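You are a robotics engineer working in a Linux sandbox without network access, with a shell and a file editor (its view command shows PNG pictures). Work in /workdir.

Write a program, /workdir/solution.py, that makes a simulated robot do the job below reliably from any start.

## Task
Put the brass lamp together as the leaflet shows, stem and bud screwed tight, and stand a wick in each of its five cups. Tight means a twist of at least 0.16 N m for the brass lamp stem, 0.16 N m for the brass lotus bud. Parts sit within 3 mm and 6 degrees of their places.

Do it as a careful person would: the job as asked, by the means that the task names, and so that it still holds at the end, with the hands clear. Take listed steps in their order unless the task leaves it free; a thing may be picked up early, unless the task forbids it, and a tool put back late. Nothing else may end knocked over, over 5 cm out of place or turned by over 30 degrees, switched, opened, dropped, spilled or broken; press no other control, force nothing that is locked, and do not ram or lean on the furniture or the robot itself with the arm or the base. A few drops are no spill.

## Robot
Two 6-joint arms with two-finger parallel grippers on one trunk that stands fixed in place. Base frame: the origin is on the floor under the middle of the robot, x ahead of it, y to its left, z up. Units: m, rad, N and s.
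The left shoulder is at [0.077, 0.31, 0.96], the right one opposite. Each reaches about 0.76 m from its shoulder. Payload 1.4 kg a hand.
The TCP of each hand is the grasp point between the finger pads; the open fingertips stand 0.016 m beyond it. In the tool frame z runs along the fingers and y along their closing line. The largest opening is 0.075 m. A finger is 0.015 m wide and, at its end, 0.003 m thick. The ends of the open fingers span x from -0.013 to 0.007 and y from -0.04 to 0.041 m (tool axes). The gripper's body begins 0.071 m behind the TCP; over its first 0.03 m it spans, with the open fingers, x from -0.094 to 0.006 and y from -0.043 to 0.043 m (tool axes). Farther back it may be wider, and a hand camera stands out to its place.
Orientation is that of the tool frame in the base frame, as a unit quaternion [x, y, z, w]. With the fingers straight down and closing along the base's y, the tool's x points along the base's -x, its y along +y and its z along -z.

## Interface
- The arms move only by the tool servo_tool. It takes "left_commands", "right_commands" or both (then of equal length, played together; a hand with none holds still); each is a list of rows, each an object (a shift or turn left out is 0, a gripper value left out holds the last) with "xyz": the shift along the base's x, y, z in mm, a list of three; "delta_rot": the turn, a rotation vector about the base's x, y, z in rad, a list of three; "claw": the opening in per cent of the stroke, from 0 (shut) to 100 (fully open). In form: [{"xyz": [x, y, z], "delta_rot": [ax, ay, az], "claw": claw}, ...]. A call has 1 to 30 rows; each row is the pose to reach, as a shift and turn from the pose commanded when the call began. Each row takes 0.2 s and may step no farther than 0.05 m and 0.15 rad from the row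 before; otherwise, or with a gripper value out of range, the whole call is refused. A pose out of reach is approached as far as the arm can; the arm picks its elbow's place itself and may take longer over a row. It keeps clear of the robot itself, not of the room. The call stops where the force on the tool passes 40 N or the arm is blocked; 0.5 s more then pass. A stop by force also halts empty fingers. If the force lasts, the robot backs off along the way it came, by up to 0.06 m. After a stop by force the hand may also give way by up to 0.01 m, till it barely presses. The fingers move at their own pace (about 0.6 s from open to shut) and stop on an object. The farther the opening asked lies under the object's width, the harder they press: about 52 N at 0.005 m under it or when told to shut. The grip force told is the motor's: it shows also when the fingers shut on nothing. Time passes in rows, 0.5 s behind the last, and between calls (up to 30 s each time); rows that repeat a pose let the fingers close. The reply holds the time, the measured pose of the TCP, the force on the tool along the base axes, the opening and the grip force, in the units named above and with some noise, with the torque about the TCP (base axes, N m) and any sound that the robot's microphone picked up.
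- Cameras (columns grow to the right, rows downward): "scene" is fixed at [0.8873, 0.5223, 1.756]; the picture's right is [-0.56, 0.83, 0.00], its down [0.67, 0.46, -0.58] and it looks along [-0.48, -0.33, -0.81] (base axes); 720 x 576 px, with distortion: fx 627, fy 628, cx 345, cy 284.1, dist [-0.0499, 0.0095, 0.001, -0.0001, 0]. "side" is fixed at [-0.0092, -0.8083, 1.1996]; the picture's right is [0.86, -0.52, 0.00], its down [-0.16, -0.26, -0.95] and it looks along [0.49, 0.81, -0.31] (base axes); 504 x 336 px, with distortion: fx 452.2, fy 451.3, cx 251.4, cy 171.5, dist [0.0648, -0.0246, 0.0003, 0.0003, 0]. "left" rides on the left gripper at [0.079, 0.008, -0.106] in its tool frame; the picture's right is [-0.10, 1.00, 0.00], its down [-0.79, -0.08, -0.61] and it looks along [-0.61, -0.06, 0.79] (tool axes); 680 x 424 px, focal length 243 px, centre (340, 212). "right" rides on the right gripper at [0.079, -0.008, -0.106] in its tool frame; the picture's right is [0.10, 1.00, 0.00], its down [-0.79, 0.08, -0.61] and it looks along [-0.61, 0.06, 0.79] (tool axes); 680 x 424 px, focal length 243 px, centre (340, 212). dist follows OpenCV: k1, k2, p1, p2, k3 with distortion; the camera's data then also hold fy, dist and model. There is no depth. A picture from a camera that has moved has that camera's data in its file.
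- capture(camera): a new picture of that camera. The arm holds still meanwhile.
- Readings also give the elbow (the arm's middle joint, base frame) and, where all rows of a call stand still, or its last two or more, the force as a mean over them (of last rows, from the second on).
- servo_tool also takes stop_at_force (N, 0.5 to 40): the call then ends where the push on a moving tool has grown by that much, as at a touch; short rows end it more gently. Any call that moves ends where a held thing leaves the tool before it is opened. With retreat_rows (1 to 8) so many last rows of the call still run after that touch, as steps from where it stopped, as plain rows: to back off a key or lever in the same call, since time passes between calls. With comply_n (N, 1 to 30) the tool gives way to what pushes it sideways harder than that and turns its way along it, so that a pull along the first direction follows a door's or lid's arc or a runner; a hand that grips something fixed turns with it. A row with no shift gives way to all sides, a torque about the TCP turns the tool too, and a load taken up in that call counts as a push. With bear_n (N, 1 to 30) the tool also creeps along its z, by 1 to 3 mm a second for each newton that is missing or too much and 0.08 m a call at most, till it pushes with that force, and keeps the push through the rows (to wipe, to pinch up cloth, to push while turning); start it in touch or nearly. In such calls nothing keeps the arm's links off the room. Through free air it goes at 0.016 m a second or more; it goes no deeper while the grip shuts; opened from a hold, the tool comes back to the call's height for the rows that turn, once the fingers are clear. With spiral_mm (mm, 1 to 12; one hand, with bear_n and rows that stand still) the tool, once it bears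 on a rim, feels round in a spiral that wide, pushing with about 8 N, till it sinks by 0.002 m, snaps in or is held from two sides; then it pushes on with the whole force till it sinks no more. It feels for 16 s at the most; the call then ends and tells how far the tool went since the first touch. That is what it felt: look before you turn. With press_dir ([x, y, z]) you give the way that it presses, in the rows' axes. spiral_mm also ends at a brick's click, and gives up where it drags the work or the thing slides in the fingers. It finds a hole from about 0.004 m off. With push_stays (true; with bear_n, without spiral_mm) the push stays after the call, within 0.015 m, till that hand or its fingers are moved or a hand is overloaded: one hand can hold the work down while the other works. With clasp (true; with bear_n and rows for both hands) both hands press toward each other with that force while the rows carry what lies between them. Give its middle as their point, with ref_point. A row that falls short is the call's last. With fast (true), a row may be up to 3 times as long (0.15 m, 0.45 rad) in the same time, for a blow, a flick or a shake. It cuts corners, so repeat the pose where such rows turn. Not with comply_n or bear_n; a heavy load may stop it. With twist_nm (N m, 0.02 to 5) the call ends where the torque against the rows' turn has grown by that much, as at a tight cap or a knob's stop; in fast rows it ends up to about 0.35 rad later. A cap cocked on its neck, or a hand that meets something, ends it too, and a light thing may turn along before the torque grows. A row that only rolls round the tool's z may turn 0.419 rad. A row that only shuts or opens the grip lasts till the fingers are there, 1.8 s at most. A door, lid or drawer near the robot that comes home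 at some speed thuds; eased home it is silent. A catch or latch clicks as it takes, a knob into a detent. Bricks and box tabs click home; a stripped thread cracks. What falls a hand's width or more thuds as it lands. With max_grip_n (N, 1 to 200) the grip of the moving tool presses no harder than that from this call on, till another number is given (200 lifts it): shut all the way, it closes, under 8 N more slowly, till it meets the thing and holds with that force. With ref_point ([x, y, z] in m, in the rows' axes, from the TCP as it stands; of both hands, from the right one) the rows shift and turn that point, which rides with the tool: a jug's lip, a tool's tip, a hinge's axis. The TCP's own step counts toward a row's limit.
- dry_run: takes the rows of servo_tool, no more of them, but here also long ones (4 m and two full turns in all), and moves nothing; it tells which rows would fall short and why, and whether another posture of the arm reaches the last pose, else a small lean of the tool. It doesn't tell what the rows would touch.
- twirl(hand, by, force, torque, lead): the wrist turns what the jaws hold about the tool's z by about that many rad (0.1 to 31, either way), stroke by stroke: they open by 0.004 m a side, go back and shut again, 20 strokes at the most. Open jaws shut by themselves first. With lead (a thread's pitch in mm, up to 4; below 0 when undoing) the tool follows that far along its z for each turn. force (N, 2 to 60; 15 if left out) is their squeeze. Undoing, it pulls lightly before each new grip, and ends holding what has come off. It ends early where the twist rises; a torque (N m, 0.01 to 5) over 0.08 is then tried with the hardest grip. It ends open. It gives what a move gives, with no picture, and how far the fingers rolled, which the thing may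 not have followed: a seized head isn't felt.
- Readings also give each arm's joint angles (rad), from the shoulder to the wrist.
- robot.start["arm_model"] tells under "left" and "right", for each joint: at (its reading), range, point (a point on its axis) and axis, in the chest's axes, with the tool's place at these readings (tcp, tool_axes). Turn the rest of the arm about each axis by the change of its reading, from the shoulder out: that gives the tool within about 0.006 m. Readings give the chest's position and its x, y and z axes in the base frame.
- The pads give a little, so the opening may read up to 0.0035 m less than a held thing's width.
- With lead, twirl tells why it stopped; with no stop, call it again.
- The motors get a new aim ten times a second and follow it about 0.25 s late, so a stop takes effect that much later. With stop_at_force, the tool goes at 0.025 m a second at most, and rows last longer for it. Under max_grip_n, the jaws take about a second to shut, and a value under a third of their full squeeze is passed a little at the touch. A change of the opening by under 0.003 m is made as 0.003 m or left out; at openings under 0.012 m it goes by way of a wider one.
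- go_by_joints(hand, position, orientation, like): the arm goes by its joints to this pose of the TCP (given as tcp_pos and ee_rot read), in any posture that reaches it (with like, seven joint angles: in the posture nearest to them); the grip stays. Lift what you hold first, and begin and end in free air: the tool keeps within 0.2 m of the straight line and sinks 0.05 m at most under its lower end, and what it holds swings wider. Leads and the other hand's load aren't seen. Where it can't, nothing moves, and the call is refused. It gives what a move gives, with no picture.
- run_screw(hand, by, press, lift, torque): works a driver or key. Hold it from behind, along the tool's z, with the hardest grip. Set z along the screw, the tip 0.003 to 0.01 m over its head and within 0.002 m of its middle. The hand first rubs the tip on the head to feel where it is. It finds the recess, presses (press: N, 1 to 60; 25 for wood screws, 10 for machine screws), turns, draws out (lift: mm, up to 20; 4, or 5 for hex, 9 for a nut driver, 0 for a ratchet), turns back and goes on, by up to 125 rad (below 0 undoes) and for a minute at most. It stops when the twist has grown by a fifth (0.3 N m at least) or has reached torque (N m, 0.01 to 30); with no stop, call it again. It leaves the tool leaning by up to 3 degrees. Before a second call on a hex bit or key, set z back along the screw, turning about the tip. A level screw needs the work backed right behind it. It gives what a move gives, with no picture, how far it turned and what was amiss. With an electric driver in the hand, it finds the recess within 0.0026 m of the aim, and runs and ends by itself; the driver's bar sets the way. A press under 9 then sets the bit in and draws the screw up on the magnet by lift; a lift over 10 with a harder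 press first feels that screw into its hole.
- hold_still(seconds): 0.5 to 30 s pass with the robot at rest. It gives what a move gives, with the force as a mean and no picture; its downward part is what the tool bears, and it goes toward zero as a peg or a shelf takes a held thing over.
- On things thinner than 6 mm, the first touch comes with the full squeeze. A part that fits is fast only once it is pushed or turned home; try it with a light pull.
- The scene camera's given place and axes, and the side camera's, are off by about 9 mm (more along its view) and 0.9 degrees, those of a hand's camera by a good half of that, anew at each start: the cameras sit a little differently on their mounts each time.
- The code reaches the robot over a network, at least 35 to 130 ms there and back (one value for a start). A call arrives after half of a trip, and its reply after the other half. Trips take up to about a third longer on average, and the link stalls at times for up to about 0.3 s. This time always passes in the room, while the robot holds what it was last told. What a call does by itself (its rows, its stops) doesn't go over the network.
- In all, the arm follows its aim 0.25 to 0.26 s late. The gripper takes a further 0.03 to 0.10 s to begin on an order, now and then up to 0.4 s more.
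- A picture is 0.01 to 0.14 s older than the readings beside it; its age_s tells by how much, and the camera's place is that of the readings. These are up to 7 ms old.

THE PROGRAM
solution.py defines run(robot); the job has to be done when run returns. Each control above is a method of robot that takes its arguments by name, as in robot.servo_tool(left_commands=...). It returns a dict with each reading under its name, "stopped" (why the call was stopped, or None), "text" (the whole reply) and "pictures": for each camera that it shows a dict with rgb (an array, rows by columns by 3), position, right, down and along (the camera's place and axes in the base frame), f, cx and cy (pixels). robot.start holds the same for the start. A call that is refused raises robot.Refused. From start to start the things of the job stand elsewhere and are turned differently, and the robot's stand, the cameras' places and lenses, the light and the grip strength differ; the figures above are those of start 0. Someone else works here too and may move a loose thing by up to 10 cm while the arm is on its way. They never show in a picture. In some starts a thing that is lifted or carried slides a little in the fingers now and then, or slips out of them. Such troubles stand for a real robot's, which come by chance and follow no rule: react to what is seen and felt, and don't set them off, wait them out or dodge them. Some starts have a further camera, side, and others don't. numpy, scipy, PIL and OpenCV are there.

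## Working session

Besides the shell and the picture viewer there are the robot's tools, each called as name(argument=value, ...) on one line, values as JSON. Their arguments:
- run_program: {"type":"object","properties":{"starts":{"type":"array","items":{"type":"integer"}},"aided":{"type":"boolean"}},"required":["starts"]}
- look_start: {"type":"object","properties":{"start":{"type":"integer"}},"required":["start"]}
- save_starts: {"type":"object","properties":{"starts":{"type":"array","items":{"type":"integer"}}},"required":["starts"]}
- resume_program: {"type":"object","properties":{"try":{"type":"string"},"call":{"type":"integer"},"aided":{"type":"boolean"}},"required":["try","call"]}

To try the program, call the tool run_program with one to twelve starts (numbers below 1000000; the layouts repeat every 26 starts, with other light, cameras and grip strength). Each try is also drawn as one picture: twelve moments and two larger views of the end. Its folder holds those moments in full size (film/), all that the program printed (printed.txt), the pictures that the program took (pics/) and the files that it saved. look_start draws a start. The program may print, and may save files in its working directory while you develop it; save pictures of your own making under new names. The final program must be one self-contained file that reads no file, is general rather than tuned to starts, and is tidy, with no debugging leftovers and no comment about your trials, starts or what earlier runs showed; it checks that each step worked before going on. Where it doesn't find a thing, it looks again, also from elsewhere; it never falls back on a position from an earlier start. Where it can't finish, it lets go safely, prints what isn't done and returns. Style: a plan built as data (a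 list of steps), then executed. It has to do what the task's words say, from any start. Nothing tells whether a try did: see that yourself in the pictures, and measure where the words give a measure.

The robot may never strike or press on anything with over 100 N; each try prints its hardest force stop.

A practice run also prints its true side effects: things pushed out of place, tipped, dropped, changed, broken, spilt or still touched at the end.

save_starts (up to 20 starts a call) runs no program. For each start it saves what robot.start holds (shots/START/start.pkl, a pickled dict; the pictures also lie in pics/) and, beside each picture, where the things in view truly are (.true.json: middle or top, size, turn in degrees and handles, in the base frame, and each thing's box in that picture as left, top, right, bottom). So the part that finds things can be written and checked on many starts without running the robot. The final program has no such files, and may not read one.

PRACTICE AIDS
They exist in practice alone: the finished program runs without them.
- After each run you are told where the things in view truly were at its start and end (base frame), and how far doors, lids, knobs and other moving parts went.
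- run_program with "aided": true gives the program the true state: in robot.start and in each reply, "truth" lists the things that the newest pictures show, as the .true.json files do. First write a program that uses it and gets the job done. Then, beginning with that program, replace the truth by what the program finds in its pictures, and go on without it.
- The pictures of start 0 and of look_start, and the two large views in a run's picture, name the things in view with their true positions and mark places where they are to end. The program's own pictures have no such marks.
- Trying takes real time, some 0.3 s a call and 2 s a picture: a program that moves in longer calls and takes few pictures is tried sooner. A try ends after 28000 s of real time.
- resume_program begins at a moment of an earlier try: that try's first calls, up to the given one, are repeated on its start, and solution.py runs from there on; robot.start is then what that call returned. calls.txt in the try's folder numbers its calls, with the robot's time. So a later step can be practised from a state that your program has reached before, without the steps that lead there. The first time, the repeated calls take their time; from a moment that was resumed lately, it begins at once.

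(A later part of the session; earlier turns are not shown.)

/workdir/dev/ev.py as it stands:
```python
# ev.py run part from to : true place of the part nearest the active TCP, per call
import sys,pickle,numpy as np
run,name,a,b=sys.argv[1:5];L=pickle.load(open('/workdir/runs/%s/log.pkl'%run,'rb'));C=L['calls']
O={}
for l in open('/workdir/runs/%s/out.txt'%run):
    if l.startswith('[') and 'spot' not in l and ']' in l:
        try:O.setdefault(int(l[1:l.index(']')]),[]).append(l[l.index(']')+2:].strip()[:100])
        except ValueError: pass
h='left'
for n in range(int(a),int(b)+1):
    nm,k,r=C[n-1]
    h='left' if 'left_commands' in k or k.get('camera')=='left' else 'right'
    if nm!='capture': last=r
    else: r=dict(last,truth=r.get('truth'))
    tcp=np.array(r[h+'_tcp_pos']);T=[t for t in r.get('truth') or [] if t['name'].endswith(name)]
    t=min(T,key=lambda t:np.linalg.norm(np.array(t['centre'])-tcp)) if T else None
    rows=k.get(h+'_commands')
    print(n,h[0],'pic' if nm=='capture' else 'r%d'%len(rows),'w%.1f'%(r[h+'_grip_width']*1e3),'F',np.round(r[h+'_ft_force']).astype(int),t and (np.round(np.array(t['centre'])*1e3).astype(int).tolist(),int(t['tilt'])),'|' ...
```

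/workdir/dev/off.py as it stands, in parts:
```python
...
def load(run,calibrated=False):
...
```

```bash
cd /workdir/dev && cat > thr3.py <<'E'
import sys,re,pickle,glob,numpy as np
name=sys.argv[1]
for run in sorted(r for b in sys.argv[2:] for r in glob.glob('/workdir/runs/%s*'%b)):
  L=pickle.load(open(run+'/log.pkl','rb'));on=False;row=[];print(run[-11:])
  for l in open(run+'/out.txt'):
    w=l.split()
    if len(w)<2: continue
    if w[1]=='STEP': on=('the '+name+' on') in l
    if on and w[1]=='stud' and row:
        print('   ',' | '.join(row),'seen',np.array(l[l.rindex('[')+1:l.rindex(']')].split(),float));row=[]
    if on and w[1]=='thread':
        n=int(w[0][1:-1]);T=L['calls'][n-1][2].get('truth') or [];g=lambda k:next((t for t in T if t['name'].endswith(k)),None)
        p,f=g(name),g('stem' if name in('bud','ring') else 'foot')
        v=re.findall(r'\[([^\]]*)\]',l)
        tr=np.round((np.array(p['centre'])-(f['centre'][0],f['centre'][1],0))*1e3) if p and f else [np.nan]*3
        row.append('t%s est %5.1f %5.1f %5.1f Fz%5.1f true %3.0f %3.0f %3.0f %2d'%(w[2],*map(float,v[1].split()),float(v[2].split()[2]),*tr,p['tilt'] if p else -1))
  if row: print('   ',' | '.join(row))
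E
python thr3.py bud 024
```

```text
/024_start1
    t8 est  -4.4  -0.5  -1.2 Fz  1.0 true  -6  -6 959  8 | t8 est   0.7   0.0  -2.9 Fz -0.9 true   1   1 956  0 seen [ 1.8  2.2 22.6]
    t8 est  -4.1  -0.6  -2.1 Fz  1.0 true  -5  -5 959  7 | t8 est  -0.0  -0.0  -4.0 Fz -1.9 true   0   0 956  0 seen [ 0.9  0.9 25.2]
    t8 est  -5.2  -0.7  -1.4 Fz  1.0 true  -8  -5 959  8 | t8 est   2.5   0.9  -0.5 Fz -1.6 true  -2   5 960  1 seen [-1.7  4.2 20.1]
    t8 est  -4.2  -0.4  -2.7 Fz  0.0 true  -5  -6 959  8 | t8 est   0.7   0.2  -4.4 Fz -1.5 true   0   1 956  0 seen [ 1.3  1.2 24.1]
    t8 est  -4.3  -0.1  -2.1 Fz  1.1 true  -7  -9 959  8 | t8 est   3.4   1.0  -3.3 Fz -4.5 true   0   0 956  0 seen [ 0.6  0.3 22.2]
    t8 est  -4.6  -0.1  -1.9 Fz  0.0 true -10  -4 959  7 | t8 est   2.3   1.0  -0.4 Fz -0.8 true  -5   5 959  1 seen [-3.1  5.2 20.8]
    t8 est  -4.7  -0.7  -2.5 Fz  0.2 true  -4  -8 959  7 | t8 est   3.1   0.1  -0.6 Fz -0.4 true   2   0 960  1 seen [ 4.4  1.4 19.9]
    t8 est  -4.9  -0.1  -2.3 Fz  1.1 true  -4  -6 959  7 | t8 est  -0.1   1.0  -4.2 Fz -1.7 true   1   1 956  0 seen [ 0.1 -1.3 21.8]
    t8 est  -4.8  -0.8  -0.2 Fz  0.7 true  -5  -5 959  7 | t8 est  -1.4  -0.4  -2.3 Fz -1.0 true   0   0 956  0 seen [ 0.3  0.1 -4. ]
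024_start19
    t8 est  -4.3  -0.4  -1.4 Fz  0.6 true  -4  -6 959  7 | t8 est   0.3   0.3  -2.5 Fz -2.6 true   0   0 956  0 seen [-0.7 -1.3 24.8]
    t8 est  -4.2  -1.6  -0.3 Fz  1.2 true  -5  -6 959  8 | t8 est   1.2   0.2  -1.4 Fz -2.6 true   0   1 956  0 seen [ 0.2 -0.5  6.9]
    t8 est  -4.1  -0.3  -2.6 Fz -0.5 true  -4  -6 959  8 | t8 est   0.1   0.3  -4.3 Fz -2.3 true   0   1 956  0 seen [ 0.4 -0.2 23.1]
    t8 est  -4.3  -0.2  -1.7 Fz  0.9 true  -4  -6 959  8 | t8 est   0.8  -0.3  -3.2 Fz -1.8 true   0   1 956  0 seen [ 0.8  0.4 17.9]
    t8 est  -4.3  -0.6  -2.2 Fz  0.0 true  -5  -6 959  7 | t8 est   1.4   0.4  -3.7 Fz -1.7 true   1   0 956  0 seen [ 0.3 -0.2 19.8]
    t8 est  -3.3  -0.2  -2.0 Fz  1.3 true  -6  -8 959  8 | t8 est   3.3   0.8  -2.8 Fz -3.5 true   0   0 956  0 seen [ 1.5  3.1 24.3]
    t8 est  -4.8  -0.2  -2.5 Fz -0.1 true  -9  -7 959  7 | t8 est   2.9  -0.5  -1.7 Fz -1.3 true  -3   2 959  1 seen [-1.5  3.  24.2]
    t8 est  -3.8  -1.0  -2.1 Fz  0.3 true  -3  -9 959  7 | t8 est   3.3  -0.0  -0.9 Fz -1.5 true   3  -1 960  1 seen [ 4.4 -0.5 23.4]
    t8 est  -3.6  -0.4  -1.6 Fz  1.4 true  -4  -3 959  7 | t8 est   1.8   0.9  -0.1 Fz -2.2 true   1   4 959  0 seen [ 2.4 -0.7 24.3]
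    t8 est  -3.8  -0.8  -1.8 Fz  0.5 true  -4  -6 959  7 | t8 est   1.0   0.2  -3.4 Fz -3.3 true   0   0 956  0 seen [ 1.3  2.8 25.7]
    t8 est  -4.2  -0.9  -2.0 Fz  0.3 true  -5  -7 959  7 | t8 est   0.8   1.0  -3.0 Fz -0.5 true   0   0 956  0 seen [ 1.   2.1 24.6]
    t8 est  -4.0  -0.1  -1.6 Fz  0.3 true  -7  -5 959  7 | t8 est   3.5   0.6  -0.0 Fz -0.7 true  -1   3 959  0 seen [ 0.6  4.7 21.7]
    t8 est  -4.1  -1.2  -2.4 Fz  1.4 true  -5  -7 959  7 | t8 est   0.1  -0.1  -3.7 Fz -0.2 true  -1   0 957  0 seen [ 0.8  0.9 22.3]
    t8 est  -3.7  -0.2  -2.5 Fz  1.1 true  -7  -9 959  7 | t8 est   3.4   0.8  -3.6 Fz -2.5 true   0   0 956  0 seen [ 0.7  1.4 25.1]
    t8 est  -2.8   0.0  -1.2 Fz  1.0 true  -5  -6 959  7 | t8 est   1.4  -1.0  -3.6 Fz -0.7 true   0   0 956  0 seen [ 1.2  2.7 -4. ]
024_start22
    t8 est  -4.2   1.1  -1.0 Fz  1.1 true  -7  -4 959  8 | t8 est   3.0   0.6   0.5 Fz -1.4 true   1   3 960  1 seen [ 2.2  3.6 21.1]
    t8 est  -4.5   0.2  -1.5 Fz  0.2 true  -7  -5 959  8 | t8 est   1.1  -0.8  -3.0 Fz -1.9 true   0   0 956  0 seen [ 1.6  1.3 15.9]
    t8 est  -4.4   0.1  -2.3 Fz  1.5 true  -7  -7 959  8 | t8 est   2.2   0.6  -3.5 Fz -3.0 true   0   0 956  0 seen [-0.  -1.  17.6]
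    t8 est  -4.6  -0.0  -1.8 Fz  0.6 true  -6  -5 959  8 | t8 est   1.4  -0.2  -3.6 Fz -2.0 true   0   0 956  0 seen [-0.1 -1.4 11.8]
    t8 est  -4.6  -0.4  -2.1 Fz -0.3 true  -7  -6 959  7 | t8 est   2.7   0.1  -0.9 Fz -1.5 true   1   1 959  1 seen [ 0.7  0.1 21.2]
    t8 est  -3.9  -0.3  -0.9 Fz -0.3 true  -8   0 959  7 | t8 est   2.6   1.2  -0.5 Fz -1.6 true  -1   7 960  0 seen [-0.8  7.1 20.2]
    t8 est  -4.0  -0.2  -1.3 Fz -0.4 true  -4  -7 959  7 | t8 est   2.6   0.2  -0.2 Fz -1.8 true   3  -1 959  1 seen [ 1.5 -1.9 21.9]
    t8 est  -4.6  -0.6  -3.1 Fz  1.3 true  -2  -2 958  6 | t8 est   1.8  -0.0  -2.7 Fz -1.5 true   2   2 957  2 seen [ 0.8  0.3 22.4]
    t8 est  -4.6  -0.3  -1.3 Fz  0.1 true  -6  -5 959  8 | t8 est   1.2  -0.4  -3.1 Fz -2.4 true   0   0 956  0 seen [ 0.3 -0.2 21.6]
    t8 est  -4.2  -0.5  -1.7 Fz  1.2 true  -6  -5 959  8 | t8 est   1.1   0.1  -3.3 Fz  0.1 true   0   0 956  0 seen [ 0.6  0.1 20.8]
    t8 est  -4.6  -0.7  -1.8 Fz  1.5 true  -9  -3 959  9 | t8 est   4.3   0.5  -0.3 Fz -1.4 true   0   5 960  3 seen [ 0.2  5.7 21.5]
    t8 est  -4.5   0.8  -1.6 Fz  1.2 true  -6  -6 959  8 | t8 est   1.2   0.6  -3.3 Fz -1.3 true   1   0 956  0 seen [ 2.9  2.3 26.7]
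    t8 est  -4.1  -0.2  -1.5 Fz  0.2 true  -9  -9 958  9 | t8 est   3.8   0.8  -0.8 Fz -3.4 true  -1  -1 958  3 seen [ 1.2  0.6 21.7]
    t8 est  -4.2  -0.3  -1.6 Fz  0.9 true -10  -4 959  9 | t8 est   3.0   1.1  -0.4 Fz -1.6 true  -2   4 960  2 seen [ 0.2  6.4 21.8]
    t8 est  -4.4  -0.2  -1.9 Fz  0.1 true  -6  -9 959  9 | t8 est   2.6   0.1   0.0 Fz -1.5 true   1  -3 960  2 seen [ 5.3  1.5 22.3]
    t8 est  -3.9   0.7  -1.0 Fz  0.8 true  -5  -7 959  6 | t8 est   1.4   1.5  -3.0 Fz -3.8 true   0   0 956  0 seen [-2.9  2.  20.8]
    t8 est  -4.1   0.9  -1.4 Fz  0.9 true  -7  -4 959  8 | t8 est   3.6   0.6   0.4 Fz -1.2 true   1   3 960  1 seen [ 1.8  4.3 21.1]
    t8 est  -4.0   0.5  -1.6 Fz  0.4 true  -6  -5 959  7 | t8 est   0.8   0.0  -3.7 Fz -1.3 true   0   0 956  0 seen [ 2.6  2.2 -3.8]
/024_start3
    t8 est  -4.4  -0.0  -1.5 Fz  0.6 true  -7  -7 959 10 | t8 est   0.4   1.0  -3.9 Fz -3.6 true  -1   1 956  0 seen [ 0.5  2.2 -4.3]
024_start35
    t8 est  -3.6  -1.5  -1.2 Fz  0.9 true  -6  -6 959  9 | t8 est   1.7   0.3  -2.9 Fz -1.8 true   0   0 956  0 seen [ 1.6  1.2 21. ]
    t8 est  -4.7  -1.0  -2.0 Fz  1.5 true  -8  -7 959  9 | t8 est   1.4   0.1  -3.5 Fz -3.3 true   0   0 956  0 seen [ 4.1  3.9 26.7]
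    t8 est  -4.7  -0.3  -2.2 Fz  1.1 true -10  -7 958  8 | t8 est   2.7   0.5  -2.1 Fz -1.2 true  -1   0 958  1 seen [ 0.2  1.4 20.5]
    t8 est  -4.0  -0.8  -2.3 Fz  1.6 true  -8  -8 959  7 | t8 est   3.1   0.9  -4.2 Fz -2.1 true   0   0 956  0 seen [ 3.6  3.5 26.6]
    t8 est  -4.4  -1.3  -2.2 Fz  0.0 true -11 -10 958  8 | t8 est   4.9   1.4  -0.7 Fz -2.5 true  -2  -1 959  2 seen [ 0.6  1.8 19.3]
    t8 est  -5.1  -0.1  -2.1 Fz -0.2 true -12  -5 959  7 | t8 est   2.6   1.1  -1.4 Fz -1.2 true  -4   3 959  0 seen [-1.6  5.1 22.9]
    t8 est  -5.1  -0.8  -2.4 Fz  1.0 true  -9  -9 958  8 | t8 est   2.6   2.0  -2.8 Fz -1.5 true  -1  -1 958  1 seen [ 2.1  1.7 21.5]
    t8 est  -4.6   0.3  -2.1 Fz  0.2 true  -7  -6 959  8 | t8 est   0.6   0.8  -4.2 Fz -1.1 true   0   0 956  0 seen [ 2.5  2.6 -4.5]
/024_start4
    t8 est  -4.6  -0.1  -2.0 Fz  0.1 true  -5  -7 959  9 | t8 est  -0.7  -1.3  -4.1 Fz -3.9 true   0   0 956  0 seen [ 0.7  1.  -4.3]
024_start40
    t8 est  -3.4  -0.1  -0.7 Fz  0.9 true  -7   1 959  8 | t8 est   0.7  -0.0  -2.8 Fz -1.7 true   0   0 956  0 seen [ 1.5 -0.5 -4.1]
/024_start5
    t8 est  -4.7   0.2  -1.0 Fz  1.8 true  -5  -5 959  8 | t8 est   2.5   0.2   0.3 Fz -0.9 true   0   4 960  1 seen [ 0.8  2.3 19.6]
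    t8 est  -4.4   0.3  -1.2 Fz  0.6 true  -4  -4 959  8 | t8 est  -0.2  -0.1  -3.8 Fz -1.4 true   1   0 956  0 seen [ 0.2 -0.6 -4. ]
```

```bash
cd /workdir/dev && python ev.py 024_start19 bud 247 262; echo; python ev.py 024_start19 wick 706 724; echo;  python ev.py 024_start35 wick 548 566; echo; python ev.py 024_start5 wick 466 472;  python ev.py 024_start19 wick 533 538
```

```text
247 r r15 w25.8 F [-1 -3  0] ([517, 179, 918], 8) | 
248 r pic w25.8 F [-1 -3  0] ([517, 179, 918], 8) | move right [0.3887 0.2043 0.9586] 3
249 r r15 w25.8 F [ 1  2 -1] ([391, 213, 955], 43) | 
250 r pic w25.8 F [ 1  2 -1] ([391, 213, 955], 43) | lamp [-1.4 -1.6  1.8 -1.2 -1.5  1.8] match 0.87 [79, 80] ; ring [ 0.2  1.6  0.6  6.5  0.2 -1.1] match 0.80 ; held bud [-0.3 -0.7  0.4  0.6 -3.8  2. ] 
251 r r13 w25.8 F [-2 -3 -1] ([430, 232, 981], 0) | 
252 r pic w25.8 F [-2 -3 -1] ([430, 232, 981], 0) | lamp [ 0.2  1.7 -1.2 -1.8 -1.   0.6] match 0.87 [79, 80, 81] ; ring [-0.8 -1.   0.9  6.8  0.9 -0.5] match 0.77 ; held bud [-0.1 -0.1 -0.  17.1 -7.3 -0
253 r r11 w25.8 F [1 1 1] ([425, 228, 959], 7) | thread 8 [-4.3 -0.4 -1.4] [0.6 0.7 0.6]
254 r r9 w25.6 F [ 0  0 -3] ([430, 234, 956], 0) | thread 8 [ 0.3  0.3 -2.5] [-0.4  0.3 -2.6]
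255 r r5 w25.6 F [ 0  1 -1] ([429, 233, 959], 0) | TROUBLE stand the bud on the stem the arm was stopped: stopped in row 5 (right hand): the arm was bl
256 l r1 w32.6 F [-2 -1 -1] ([429, 233, 959], 0) | 
257 l r1 w42.7 F [0 0 2] ([429, 233, 959], 0) | 
258 r r7 w25.6 F [-1  0 -2] ([429, 234, 1002], 0) | move right [0.4125 0.215  0.9746] 2
259 r r11 w25.6 F [ 2  1 -1] ([416, 225, 980], 39) | 
260 r pic w25.6 F [ 2  1 -1] ([416, 225, 980], 39) | move right [0.3358 0.1819 0.9575] 2
261 r r14 w25.6 F [-1  1 -3] ([342, 190, 955], 44) | 
262 r pic w25.6 F [-1  1 -3] ([342, 190, 955], 44) | lamp [-2.3 -0.8  1.3 -3.1  0.5  0.2] match 0.94 [82, 83] ; ring [ 0.4  0.7  0.6 -4.8  2.1  7. ] match 0.77 ; held bud [ 0.3  0.1 -0.6 40.6  3.2 12.6] 

706 r r30 w13.3 F [2 4 1] ([424, 288, 981], 4) | 
707 r r5 w13.3 F [0 0 2] ([422, 285, 974], 8) | 
708 r pic w13.3 F [0 0 2] ([422, 285, 974], 8) | move right [0.4015 0.2867 1.0108] 2
709 r r16 w13.3 F [-1 -1 -1] ([414, 294, 1004], 54) | 
710 r pic w13.3 F [-1 -1 -1] ([414, 294, 1004], 54) | lamp [-1.   0.7  1.9  6.   2.  -2.1] match 0.85 [199, 200] ; ring [-0.5  0.6  0.3  5.   4.6 -4.9] match 0.82 ; held wick [ -0.4   0.2  -0.7 -16.7 -17.
711 r r15 w13.3 F [-3 -7  0] ([445, 278, 967], 1) | 
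712 r pic w13.3 F [-3 -7  0] ([445, 278, 967], 1) | lamp [ 0.2 -0.5 -1.8  6.   2.3 -1.1] match 0.83 [199, 200, 201] ; ring [-1.   0.7 -0.   3.7  3.7  0.9] match 0.79 ; held wick [-0.1 -0.3  0.2  6.5  2.
713 r r11 w13.3 F [1 1 1] ([445, 277, 935], 1) | approach [-0.3  0.8  0.4  0.5 -1.6  2.1]
714 r r4 w13.3 F [-1 -1  1] ([446, 278, 935], 2) | down [ 0.   0.9  6.5 14.6 -8.4 -0.1] rise 2.0 ; TROUBLE stand wick 5 in a cup the wick doesn't go down
715 l r1 w23.8 F [ 0 -1 -1] ([393, 267, 925], 8) | 
716 l r1 w33.8 F [-2  0  1] ([393, 267, 925], 8) | 
717 r r7 w13.3 F [-2 -6 -1] ([446, 277, 971], 1) | move right [0.3707 0.2633 0.978 ] 2
718 r r11 w13.3 F [ 1  3 -1] ([384, 268, 979], 18) | 
719 r pic w13.3 F [ 1  3 -1] ([384, 268, 979], 18) | move right [0.3516 0.2764 0.9553] 3
720 r r21 w13.3 F [-2 -4  0] ([359, 287, 948], 34) | 
721 r pic w13.3 F [-2 -4  0] ([359, 287, 948], 34) | lamp [ 0.9 -0.1 -0.5  6.1  5.2 -8.4] match 0.86 [202, 203] ; ring [-1.4  0.5  0.6  2.4  4.   5.9] match 0.76 ; held wick [ -0.2   0.    0.2   1.9  25.
722 r r19 w13.3 F [-2 -7  0] ([446, 278, 964], 1) | 
723 r pic w13.3 F [-2 -7  0] ([446, 278, 964], 1) | lamp [-2.2 -0.1  0.7  2.8  7.8 -8.6] match 0.85 [202, 203, 204] ; ring [-0.9  0.7  0.1  2.1  3.2 -1.3] match 0.75 ; held wick [0. 0. 0. 0. 0. 0.] matc
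724 r r11 w13.3 F [0 0 1] ([446, 278, 933], 1) | approach [-0.6 -0.2  0.3 -2.1  0.4  2.8]

548 r r11 w12.8 F [-3 -2 -2] ([436, 106, 939], 13) | 
549 r pic w12.8 F [-3 -2 -2] ([436, 106, 939], 13) | lamp [-8.9 -0.2 -0.6 -4.1  5.1  2.8] match 0.72 [161, 162] ; ring [   0.7   -0.3    0.5   -0.5    0.5 -260.1] match 0.93 ; held wick [-0.3 -0.5  0.5  
550 r r10 w12.8 F [-3 -3 -2] ([444, 86, 964], 1) | 
551 r pic w12.8 F [-3 -3 -2] ([444, 86, 964], 1) | lamp [ 0.3  0.3 -0.2 -5.3  5.9  1.7] match 0.90 [161, 162, 163] ; ring [ 0.4 -0.8  1.  -0.7  0.3 -0.5] match 0.94 ; held wick [ -0.4  -0.2  -0.1   2.8
552 r r11 w12.8 F [4 4 2] ([444, 88, 932], 1) | approach [ 0.5 -1.  -0.3  7.3  3.  -1. ]
553 r r11 w12.8 F [4 5 1] ([447, 85, 933], 1) | approach [-1.1  1.2 -1.  -4.9 -2.1  1.6]
554 r r11 w12.8 F [5 4 2] ([446, 84, 933], 1) | approach [ 1.3  0.2 -0.  -1.5 -3.9 -2.7]
555 r r4 w12.8 F [2 2 1] ([449, 87, 931], 0) | down [  2.1   1.6   6.7   8.8 -10.6  -4. ] rise 0.0 ; TROUBLE stand wick 1 in a cup the wick doesn't go down
556 l r1 w75.1 F [0 2 1] ([449, 87, 931], 0) | 
557 l r1 w75.1 F [0 2 1] ([449, 87, 931], 0) | 
558 r r7 w12.8 F [-6 -7 -3] ([448, 87, 971], 0) | move right [0.4524 0.1241 0.969 ] 2
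559 r r7 w12.8 F [0 0 0] ([451, 130, 958], 21) | 
560 r pic w12.8 F [0 0 0] ([451, 130, 958], 21) | move right [0.4586 0.0564 0.9966] 2
561 r r13 w12.8 F [5 3 2] ([460, 61, 982], 17) | 
562 r pic w12.8 F [5 3 2] ([460, 61, 982], 17) | lamp [ 0.7  2.2  2.   4.  -1.7 -1.4] match 0.80 [164, 165] ; ring [ 1.1 -0.   0.8  2.1 -2.5 -0.9] match 0.90 ; held wick [ 0.2 -0.   0.2  7.1 16.7  4.
563 r r11 w12.8 F [-4 -4 -2] ([444, 87, 966], 1) | 
564 r pic w12.8 F [-4 -4 -2] ([444, 87, 966], 1) | lamp [ 0.5 -1.2 -1.3 -0.1  1.3 -1. ] match 0.87 [164, 165, 166] ; ring [ 0.8 -0.3  1.   1.9 -2.6 -0.2] match 0.91 ; held wick [ -0.5  -0.4   0.2  -7.9
565 r r11 w12.8 F [4 1 0] ([444, 89, 933], 2) | approach [ 1.3 -0.2 -0.3  6.5  1.9 -2. ]
566 r r11 w12.8 F [4 4 1] ([448, 88, 932], 1) | approach [-2.   0.2 -0.3 -2.  -3.9  2.8]

466 l r9 w23.1 F [ 0  1 -1] ([398, 257, 924], 0) | 
467 l pic w23.1 F [ 0  1 -1] ([398, 257, 924], 0) | move left [0.4229 0.2298 0.9838] 2
468 l r9 w23.1 F [-3  1 -1] ([398, 257, 924], 0) | 
469 l pic w23.1 F [-3  1 -1] ([398, 257, 924], 0) | lamp [-0.8 -0.8  1.1 -0.5  2.6 -0.5] match 0.87 [137, 138] ; ring [ 1.1  0.2  0.1  0.5  1.7 -1.8] match 0.92 ; seat wick [ 0.2 -0.8  1.1] tilt 0.2 mat
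470 l r14 w23.1 F [0 0 0] ([310, 4, 779], 0) | TROUBLE stand wick 2 in a cup the arm was stopped: row 12 (row 12: the arm would meet the robot's bo
471 l r1 w23.1 F [ 0 -2  0] ([310, 4, 779], 0) | 
472 l r1 w33.3 F [0 0 1] ([310, 4, 779], 0) | Traceback (most recent call last):
  File "/workdir/dev/ev.py", line 14, in <module>
    else: r=dict(last,truth=r.get('truth'))
                 ^^^^
NameError: name 'last' is not defined. Did you mean: 'list'?
```

```bash
cd /workdir/dev && awk '/STEP stand the bud/,/gripped bud/' ../runs/024_start40/out.txt | cut -c1-170 | head -50; grep -A14 survey ../runs/024_start40/out.txt | head -12;  python ev.py 024_start3 stem 240 250;  awk '/STEP screw the stem/,/STEP put/' ../runs/024_start3/out.txt | tail -16 | cut -c1-150
```

```text
[245] STEP stand the bud on the stem t=None
[245] move left [ 0.4091 -0.1666  0.8284] 2
[247] move left [ 0.4055 -0.1186  0.8475] 3
[250] refind bud [  1.3   7.1   3.7  12.5  -4.9 232.8] tilt 87 match 0.22 colour 0.35 [79, 80]
[250] move left [ 0.4419 -0.1667  0.8486] 2
[252] move left [ 0.4388 -0.1444  0.8537] 2
[255] refind bud [ -1.   -0.   -0.4 -28.9 -31.1  30.4] tilt 89 match 0.30 colour 0.22 [79, 80, 81, 82]
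[255] spot bud [ 0.4531 -0.0556  0.7765] 0.15 0.53 89 0.42
[255] spot bud [ 0.4481 -0.0606  0.7865] 0.15 0.26 0 0.34
[255] spot bud [ 0.4681 -0.0456  0.774 ] 0.14 0.62 88 0.48
[255] spot bud [ 0.4581 -0.0506  0.7865] 0.13 0.41 93 0.36
[255] TROUBLE stand the bud on the stem the bud is no longer there
[259] move left [0.15 0.56 1.07] 3
[261] move right [ 0.4226 -0.1248  0.8703] 2
[264] move right [ 0.4133 -0.0986  0.8708] 2
[266] spot bud [ 0.4581 -0.0531  0.774 ] 0.30 0.95 87 0.87
[266] seek bud [ 0.4256 -0.1406  0.7795] [(array([ 0.4697, -0.0435,  0.7751]), np.float64(0.95))]
[266] move right [ 0.4652 -0.0176  0.8317] 2
[268] move right [ 0.484  -0.0188  0.8285] 2
[270] refind bud [-3.5 -1.2  0.7  1.  -1.6  1.9] tilt 87 match 0.88 colour 0.92 [85, 86]
[270] route bud left 1.6 [ 0.951 -0.168 -0.259 -0.01   0.002  0.026] 37 
[270] move right [ 0.15 -0.56  1.07] 2
[272] move left [ 0.4663 -0.0313  0.8355] 3
[275] refind bud [ 0.8 -1.  -3.2  0.5 -1.3 -2.4] tilt 87 match 0.93 colour 0.91 [85, 86, 87]
[276] approach [ 0.9 -0.   0.2 -2.3 -5.1 -0.6]
[277] approach [ 2.1 -1.6  0.3 -4.4 -8.1 -0.2]
[278] approach [-3.2  2.7 -1.   5.5 11.3  1.8]
[279] gripped bud 25.6 [ 2.8 -2.6  0.  -4.7 -9.  -2.1]
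[36] survey [ 0.504 -0.002  0.764] [ 0.631 -0.002  0.   ] 
   foot [0.5311 0.2912 0.7834] 0 0.93 
   dish [0.5443 0.0861 0.771 ] 1 0.96 
   ring [ 0.5134 -0.0353  0.7722] 0 0.95 
   stem [ 0.5817 -0.1129  0.828 ] 0 0.94 
   bud [ 0.4256 -0.1406  0.777 ] 87 0.94 
   wick [ 0.6438 -0.0138  0.7629] 93 0.94 
   wick [0.4113 0.0689 0.7795] 0 0.92 
   wick [0.4447 0.0862 0.7797] 0 0.90 
   wick [0.4464 0.1414 0.7793] 0 0.87 
   wick [0.5537 0.1736 0.7662] 0 0.78
[36] checkpoint s1
240 l r1 w22.7 F [-3  1 -1] ([436, 70, 869], 0) | 
241 l r1 w35.6 F [-2  0  0] ([436, 70, 869], 0) | 
242 l pic w35.6 F [-2  0  0] ([436, 70, 869], 0) | 
243 l r13 w35.6 F [-1  0  1] ([436, 70, 869], 0) | 
244 l pic w35.6 F [-1  0  1] ([436, 70, 869], 0) | lamp [ 0.  -0.   0.  -2.7  0.1  1.1] match 0.91 [75, 76]
245 l r1 w22.7 F [-2  2  0] ([436, 70, 869], 0) | 
246 l r5 w22.3 F [ 4 -2  1] ([436, 70, 869], 0) | turn 20.0 0.10 [  5.   2.   1.  -7. -16.  23.] [ 4.3 -1.7  1.3] 22.3
247 l r5 w22.0 F [ 3 -3  2] ([436, 70, 869], 0) | turn 20.5 0.29 [  9.  -1.   1. -22. -31.  46.] [ 3.4 -2.9  2. ] 22.0
248 l r5 w0.0 F [-1  0 -1] ([435, 70, 869], 0) | TROUBLE screw the stem tight the arm was stopped: stopped in row 4 (left hand): the held thing left 
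249 l r1 w0.0 F [ 0  1 -1] ([435, 70, 869], 0) | 
250 l r1 w29.9 F [ 1 -1  0] ([435, 70, 869], 0) | 
 [-0.0003 -0.0004  0.0959]]
[257] move left [0.3566 0.0956 0.8985] 2
[259] move left [0.361 0.069 0.88 ] 2
[261] lamp [ 0.6 -1.2  0.4  0.2 -1.7  0.2] match 0.96 [79, 80]
[261] move left [0.4302 0.0589 0.9518] 3
[263] lamp [ 0.4  1.5 -2.5  0.3 -1.7  0.2] match 0.95 [79, 80, 81]
[264] approach [-0.8 -1.1  0.5  0.6  2.5 -0.4]
[265] approach [-0.2  0.5 -1.8 -0.9 -0.1 -2.1]
[266] approach [ 0.3 -0.6  0.9 -1.  -4.3  4.1]
[269] idle [0.07 0.05 0.03]
[272] lamp [-0.7 -0.5  0.9 -3.1  1.6  3.1] match 0.90 [82, 83]
[274] turn 20.9 0.21 [  3.  -1.  -0.  -4. -10.  37.] [ 3.1 -2.4  1.5] 22.3
[275] turn 21.4 0.27 [  6.  -3.  -0. -17. -19.  41.] [ 2.1 -1.7  0.4] 22.3
[276] turn 21.9 0.39 [  7.  -5.  -1. -31. -22.  43.] [ 1.3 -2.4  0.7] 22.0
[279] checkpoint s5
[279] STEP put the ring on the stem t=498.7
```

```bash
cd /workdir/dev && sed -i 's/^h=.left.$/h="left";last=next(c[2] for c in C[:int(a)][::-1] if c[0]!="capture")/' ev.py && python - <<'E'
from off import *
import glob
for run in sorted(glob.glob('/workdir/runs/02[34]_*')):
    L=pickle.load(open(run+'/log.pkl','rb'))
    for n,(nm,k,r) in enumerate(L['calls']):
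        if nm=='capture': continue
        s=r.get('stopped') or next((t for key,t in r.items() if 'out of reach' in key),None)
        if s and 'left the tool' not in s:
            h='left' if 'left_commands' in k else 'right';o='right' if h=='left' else 'left'
            print(run[-11:],n+1,h,len(k[h+'_commands']),s[:110],'\n     tcp',np.array(r[h+'_tcp_pos']),'q',np.array(r[h+'_joint angles']),'other',np.array(r[o+'_tcp_pos']))
E
grep -B3 -A3 "robot's body" ../runs/024_start{5,19}/out.txt | cut -c1-200
cat > tq.py <<'E'
import sys,re,pickle,glob,numpy as np
for run in sorted(r for b in sys.argv[1:] for r in glob.glob('/workdir/runs/%s*'%b)):
  L=pickle.load(open(run+'/log.pkl','rb'));rows={}
  for l in open(run+'/out.txt'):
    w=l.split()
    if len(w)<2: continue
    if w[1]=='STEP': name=w[4]
    if w[1]=='turn':
        n=int(w[0][1:-1]);g=lambda m,k:next((t['yaw'] for t in L['calls'][m-1][2].get('truth') or [] if t['name'].endswith(k)),np.nan)
        d=-((g(n,name)-g(n-1,name)+180)%360-180)
        rows.setdefault(name,[]).append((float(w[2]),float(w[3]),d))
  for name,R in rows.items():
    R=np.array(R);print(run[-7:],name,'max early %.2f'%R[:-7,1].max(),' '.join('%.1f:%.2f(%.0f)'%tuple(r) for r in R[-7:]))
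E
python tq.py 023 024
```

```text
023_start20 164 left 22 row 20 (row 20: the arm would meet the robot's body; short by 0.007 m and 0.017 rad) 
     tcp [0.249 0.201 0.953] q [ 0.51  -0.707  0.     2.482  0.712  1.674  0.262] other [ 0.152 -0.544  1.063]
/023_start5 257 left 15 row 12 (row 12: the arm would meet the robot's body; short by 0.009 m and 0.052 rad) 
     tcp [0.247 0.278 0.949] q [ 0.021 -0.613  0.     2.396  0.899  1.44  -0.091] other [ 0.15  -0.546  1.066]
/023_start5 345 left 14 row 9 (row 9: the arm would meet the robot's body; short by 0.003 m and 0.017 rad) 
     tcp [0.245 0.303 0.95 ] q [-0.075 -0.611  0.     2.386  0.916  1.487 -0.066] other [ 0.151 -0.547  1.067]
/023_start5 357 left 19 row 13 (row 13: the arm would meet the robot's body; short by 0.007 m and 0.087 rad) 
     tcp [0.238 0.36  0.948] q [ 0.    -0.592  0.     2.419  0.909  2.039  0.396] other [ 0.15  -0.548  1.068]
024_start19 255 right 5 stopped in row 5 (right hand): the arm was blocked; the commanded pose is now the measured one 
     tcp [0.406 0.232 0.985] q [ 0.967  0.682  0.     1.731 -0.871  1.478  0.044] other [0.161 0.548 1.068]
024_start19 536 right 23 row 22 (row 22: the arm would meet the robot's body; short by 0.004 m and 0.017 rad) 
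     tcp [0.252 0.101 0.82 ] q [ 1.241  1.028  0.     0.96   1.41   1.62  -1.737] other [0.162 0.549 1.065]
/024_start5 470 left 14 row 12 (row 12: the arm would meet the robot's body; short by 0.005 m and 0.017 rad) 
     tcp [ 0.311 -0.029  0.832] q [1.124 0.522 0.    1.871 0.375 2.21  0.445] other [ 0.149 -0.546  1.069]
../runs/024_start5/out.txt-[469] checkpoint s9
../runs/024_start5/out.txt-[469] STEP stand wick 2 in a cup t=None
../runs/024_start5/out.txt-[469] move left [ 0.3162 -0.0249  0.8278] 2
../runs/024_start5/out.txt:[470] TROUBLE stand wick 2 in a cup the arm was stopped: row 12 (row 12: the arm would meet the robot's body; short by 0.005 m and 0.017 rad)
../runs/024_start5/out.txt-[474] move left [ 0.495  -0.0116  0.8269] 2
../runs/024_start5/out.txt-[476] move left [0.5023 0.0373 0.8341] 3
../runs/024_start5/out.txt-[478] refind wick [-2.2  2.2  1.1 -1.4  2.4  0.8] tilt 0 match 0.90 colour 0.83 [139, 140]
--
../runs/024_start19/out.txt-[535] refind wick [-0.5  0.4  0.9  1.9 20.4 15.7] tilt 89 match 0.87 colour 0.99 [156, 157]
../runs/024_start19/out.txt-[535] route wick right 10.1 [-0.94  -0.342  0.     0.012  0.004  0.016] 24 
../runs/024_start19/out.txt-[535] move right [0.2616 0.0846 0.8166] 3
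../runs/024_start19/out.txt:[536] TROUBLE stand wick 1 in a cup the arm was stopped: row 22 (row 22: the arm would meet the robot's body; short by 0.004 m and 0.017 rad)
../runs/024_start19/out.txt-[541] move right [ 0.15 -0.56  1.07] 2
../runs/024_start19/out.txt-[544] move left [ 0.3969 -0.198   0.8275] 3
../runs/024_start19/out.txt-[547] move left [ 0.4178 -0.2078  0.8377] 2
_start1 stem max early 0.05 15.7:0.02(100) 17.5:0.06(100) 17.9:-0.06(24) 18.3:0.02(25) 18.8:0.01(25) 19.2:0.35(22) 19.6:0.59(8)
_start1 bud max early 0.08 34.9:0.01(100) 36.7:0.04(100) 37.1:0.08(25) 37.5:0.05(25) 38.0:0.18(24) 38.4:0.58(21) 38.8:0.51(4)
start12 stem max early 0.06 15.7:0.00(60) 16.8:0.00(60) 17.8:0.02(59) 18.3:0.05(29) 18.8:-0.02(30) 19.4:0.27(28) 19.9:0.51(8)
start12 bud max early 0.06 35.6:0.01(60) 36.7:0.02(59) 37.2:0.00(29) 37.7:0.01(30) 38.2:0.00(29) 38.7:0.37(23) 39.3:0.48(10)
start14 stem max early 0.05 15.7:0.05(90) 17.3:0.04(89) 17.8:0.03(30) 18.3:0.06(30) 18.8:0.01(30) 19.4:0.24(21) 19.9:0.40(6)
start14 bud max early 0.07 34.9:-0.01(80) 36.3:-0.03(79) 36.8:0.04(27) 37.2:0.04(26) 37.7:0.04(27) 38.2:0.24(26) 38.6:0.54(13)
_start2 stem max early 0.02 15.4:-0.02(111) 17.3:0.02(110) 17.8:0.00(28) 18.2:0.03(27) 18.7:0.02(28) 19.2:0.38(24) 19.7:0.43(6)
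_start2 bud max early 0.04 34.0:0.04(13) 36.3:0.02(13) 36.8:0.06(25) 37.2:0.01(26) 37.7:0.05(26) 38.1:0.27(22) 38.6:0.49(12)
start20 stem max early 0.07 15.7:0.02(60) 16.8:0.02(59) 17.8:0.02(60) 18.3:0.06(29) 18.8:-0.01(30) 19.4:0.33(26) 19.9:0.36(5)
start20 bud max early 0.07 35.6:-0.03(59) 36.7:0.04(59) 37.2:0.06(30) 37.7:0.05(30) 38.2:0.16(29) 38.7:0.51(20) 39.3:0.25(-0)
_start3 stem max early 0.11 16.8:0.05(80) 17.2:0.04(26) 17.7:0.05(27) 18.2:0.08(27) 18.6:-0.01(26) 19.1:0.27(25) 19.5:0.54(15)
_start4 stem max early 0.07 17.8:0.02(27) 18.2:0.01(27) 18.7:0.03(28) 19.2:0.32(22) 19.7:0.20(10) 20.2:0.31(1) 20.6:0.36(1)
_start8 stem max early 0.10 15.4:0.01(110) 17.3:0.03(109) 17.8:0.02(28) 18.2:-0.02(26) 18.7:0.04(28) 19.2:0.46(25) 19.7:0.37(6)
_start8 bud max early 0.07 35.6:-0.02(-0) 36.1:0.01(30) 36.7:0.06(30) 37.2:-0.01(29) 37.7:0.05(31) 38.2:0.29(24) 38.7:0.26(8)
_start9 stem max early 0.08 17.5:-0.01(100) 17.9:-0.03(24) 18.3:0.05(25) 18.8:-0.01(25) 19.2:0.19(24) 19.6:0.42(10) 20.1:0.41(1)
_start9 bud max early 0.08 36.3:0.03(79) 36.8:0.04(26) 37.2:0.01(27) 37.7:0.04(26) 38.2:-0.01(26) 38.6:0.33(24) 39.1:0.57(8)
_start1 stem max early 0.02 15.7:0.01(99) 17.5:0.06(100) 17.9:0.04(25) 18.3:0.01(25) 18.8:0.03(25) 19.2:0.37(22) 19.6:0.62(8)
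_start1 bud max early 0.07 34.9:0.00(100) 36.7:0.04(100) 37.1:0.03(25) 37.5:0.02(25) 38.0:0.11(23) 38.4:0.43(15) 38.8:0.50(5)
start19 stem max early 0.03 15.7:0.02(100) 17.5:0.01(100) 17.9:0.05(25) 18.3:0.01(25) 18.8:0.01(25) 19.2:0.35(23) 19.6:0.38(5)
start19 bud max early 0.01 33.2:0.01(99) 34.9:-0.01(100) 36.7:-0.02(100) 37.1:0.03(25) 37.5:0.05(25) 38.0:0.23(23) 38.4:0.29(9)
start22 stem max early 0.06 15.7:0.05(61) 16.8:0.02(60) 17.8:0.03(59) 18.3:0.04(31) 18.8:0.09(30) 19.4:0.37(17) 19.9:0.45(6)
start22 bud max early 0.07 34.6:0.03(60) 35.6:0.04(60) 36.7:-0.02(60) 37.2:0.07(29) 37.7:0.00(30) 38.2:0.41(27) 38.7:0.47(5)
_start3 stem max early 0.08 19.1:0.21(25) 19.5:0.58(14) 20.0:0.10(1) 20.5:0.29(-0) 20.9:0.21(1) 21.4:0.27(1) 21.9:0.39(3)
_start3 bud max early 0.06 34.6:-0.05(109) 36.5:-0.03(108) 37.0:0.00(27) 37.4:-0.03(28) 37.9:0.00(27) 38.4:0.22(25) 38.9:0.31(5)
start35 stem max early 0.03 17.9:-0.01(24) 18.3:-0.01(25) 18.8:-0.08(25) 19.2:0.10(25) 19.6:0.15(15) 20.1:0.36(6) 20.5:0.29(2)
start35 bud max early 0.07 34.9:0.00(81) 36.3:0.02(80) 36.8:0.02(27) 37.2:0.00(26) 37.7:0.00(27) 38.2:0.36(25) 38.6:0.42(24)
_start4 stem max early 0.06 15.7:-0.01(99) 17.5:0.06(100) 17.9:0.00(25) 18.3:0.01(25) 18.8:-0.01(25) 19.2:0.35(21) 19.6:0.52(7)
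_start4 bud max early 0.06 34.0:0.00(13) 36.3:0.02(14) 36.8:-0.01(26) 37.2:0.06(26) 37.7:0.05(26) 38.1:0.27(22) 38.6:0.40(12)
start40 stem max early 0.04 17.2:0.01(26) 17.7:-0.04(26) 18.2:0.04(27) 18.6:0.03(26) 19.1:0.15(26) 19.5:0.38(13) 20.0:0.42(-0)
start40 bud max early 0.04 36.3:-0.01(80) 36.8:0.08(26) 37.2:0.04(27) 37.7:0.00(27) 38.2:0.19(25) 38.6:0.45(8) 39.1:0.46(6)
_start5 stem max early 0.02 16.8:0.04(-0) 17.3:0.00(30) 17.8:0.02(31) 18.3:0.06(29) 18.8:0.00(31) 19.4:0.45(22) 19.9:0.46(7)
_start5 bud max early 0.06 34.9:0.01(100) 36.7:0.03(100) 37.1:-0.04(25) 37.5:0.06(25) 38.0:0.16(24) 38.4:0.41(13) 38.8:0.57(6)
```

```bash
cd /workdir/dev && sed -n 70,140p off.py; ls ../runs/024_start19/*.pkl
```

```text
    r,z=np.meshgrid(np.arange(-rmax,rmax,1/s),np.arange(z1,z0,-1/s))
    px=v.project(transform(part.pose,np.dstack([r*np.cos(b),r*np.sin(b),z]).reshape(-1,3)*MM)).reshape(r.shape+(2,))
    im=cv2.remap(v.rgb,px.astype(np.float32),None,cv2.INTER_CUBIC)
    pts=part.shape.outline(e,.5*MM)[0];n=np.array([e[0],e[1],0]);q=(e+(pts-e)*((e@n)/((e-pts)@n))[:,None])/MM
    for x,y in zip(q[:,0]*np.cos(b)+q[:,1]*np.sin(b),q[:,2]):
        if over: cv2.circle(im,(int((x+rmax)*s*16),int((z1-y)*s*16)),9,(0,0,255),-1,cv2.LINE_AA,4)
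    for y in range(int(np.ceil(z0/10)*10),int(z1),10): cv2.putText(im,'-%d'%y,(0,int((z1-y)*s)+4),0,.35,(255,255,255))
    return im
def loadj(run,state=None,step=None):
    "log, job (state after step), views"
    d=f'/workdir/runs/{run}';L=pickle.load(open(d+'/log.pkl','rb'))
    f=state or glob.glob(f'{d}/state_s{step}_*.pkl')[0];job=hz()[1](open(f,'rb').read(),None)[1];arms={a.name:a for a in job.arms};V=[]
    for i,e in enumerate(L['views']):
        a=arms[e['hand']];h=a.held;a.held=e['held'] and Part(SH[e['held'][0]],e['held'][1])
        v=View(a,dict(e['pic'],rgb=cv2.imdecode(e['png'],1)));a.held=h;v.reading=e['reading'];v.width=e['width'];v.id=i;v.call=e['call'];v.update();V.append(v)
        v.truth=L['calls'][e['call']-1][2].get('truth')
    return L,job,V
def drawm(part,v,others=(),size=300,pad=1.25,reach=2):
    "outline coloured by whether an edge was found: green hit, red miss"
    pts,px,out,wo,_=visible_outline(part,v,others);c=v.project(part.middle)
    R=min(max(abs(v.project(part.skin)-c).max()*pad,8),300);s=size/2/R
    im=cv2.warpAffine(v.rgb,np.array([[s,0,size/2-s*c[0]],[0,s,size/2-s*c[1]]]),(size,size),flags=cv2.INTER_CUBIC if s>1 else cv2.INTER_AREA)
    if len(pts):
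        miss,plain=find_edges(v,px,out,reach,part.shape.brass);h=np.minimum(plain/.04,1)*np.clip(2-abs(miss)/.7,0,1)
        for p,k,w in zip(px,h,wo): cv2.circle(im,tuple(np.int32(((p-c)*s+size/2)*16)),16 if w>.5 else 8,(0,160,0) if k>.5 else (255,0,255),-1,cv2.LINE_AA,4)
        cv2.putText(im,'%d %.2f n%d'%(v.id,h@wo/wo.sum(),wo.sum()),(2,12),0,.45,(0,0,255))
    return im
def whole_of(job,shapes=None):
    ps=[p for p in job.lamp.values() if p.shape is not RING and(shapes is None or p.shape in shapes)]
    return Part(Shape("lamp",[(p.shape.bodies[0][0],shift(z=job.height_of(p.shape))) for p in ps],core=(0,0)),job.lamp[FOOT].pose)
def scatter(x,y,c=None,title='',ylim=None,xlim=None,size=(330,190)):
    w,h=size;im=np.full((h,w,3),255,np.uint8);x,y=np.asarray(x,float),np.asarray(y,float);xl=xlim or(x.min(),x.max()+1e-9);yl=ylim or(y.min(),y.max()+1e-9)
    X=lambda v:int(28+(v-xl[0])/(xl[1]-xl[0])*(w-34));Y=lambda v:int(h-14-(v-yl[0])/(yl[1]-yl[0])*(h-26))
    for v in np.linspace(*yl,5): cv2.line(im,(28,Y(v)),(w,Y(v)),(220,220,220));cv2.putText(im,'%.3g'%v,(0,Y(v)+3),0,.32,(0,0,0))
    for v in np.linspace(*xl,4): cv2.putText(im,'%.3g'%v,(X(v)-14,h-2),0,.32,(0,0,0))
    P=[(220,0,0),(0,0,220),(0,150,0),(200,120,0),(160,0,160),(0,160,160)]
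    for k,(a,b) in enumerate(zip(x,y)): cv2.circle(im,(X(a),Y(np.clip(b,*yl))),1,P[int(c[k])%6] if c is not None else P[0],-1)
    cv2.putText(im,title,(34,9),0,.36,(0,0,0));return im
def load3(run):
    L,arms,V=load(run);c=pickle.load(open(f'/workdir/dev/cal3_{run}.pkl','rb'))
    for h,a in arms.items(): a.offset,a.mount,a.stand=c[0][h]
    for v,t in zip(V,c[1]): v.tweak=t
    for v,e in zip(V,L['views']):
        v.held=e.get('held') and Part(SH[e['held'][0]],e['held'][1]);v.update()
    D=pickle.load(open(f'/workdir/dev/det3_{run}.pkl','rb'));S=Scene(D[-2][1],D[-1][1]);S.parts=[Part(SH[n],p,m) for n,p,m in D[:-2]]
    return L,arms,V,S
def along(position, axis):
    axis = unit(np.asarray(axis, float))
    return shift(*position) @ turn("z", np.arctan2(axis[1], axis[0])) @ turn("y", np.arccos(np.clip(axis[2], -1, 1)))
../runs/024_start19/log.pkl
../runs/024_start19/state_s10_609.pkl
../runs/024_start19/state_s11_636.pkl
../runs/024_start19/state_s12_665.pkl
../runs/024_start19/state_s13_740.pkl
../runs/024_start19/state_s14_746.pkl
../runs/024_start19/state_s15_747.pkl
../runs/024_start19/state_s1_36.pkl
../runs/024_start19/state_s2_41.pkl
../runs/024_start19/state_s3_69.pkl
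../runs/024_start19/state_s4_101.pkl
../runs/024_start19/state_s5_204.pkl
../runs/024_start19/state_s6_232.pkl
../runs/024_start19/state_s7_352.pkl
../runs/024_start19/state_s8_528.pkl
../runs/024_start19/state_s9_572.pkl
```

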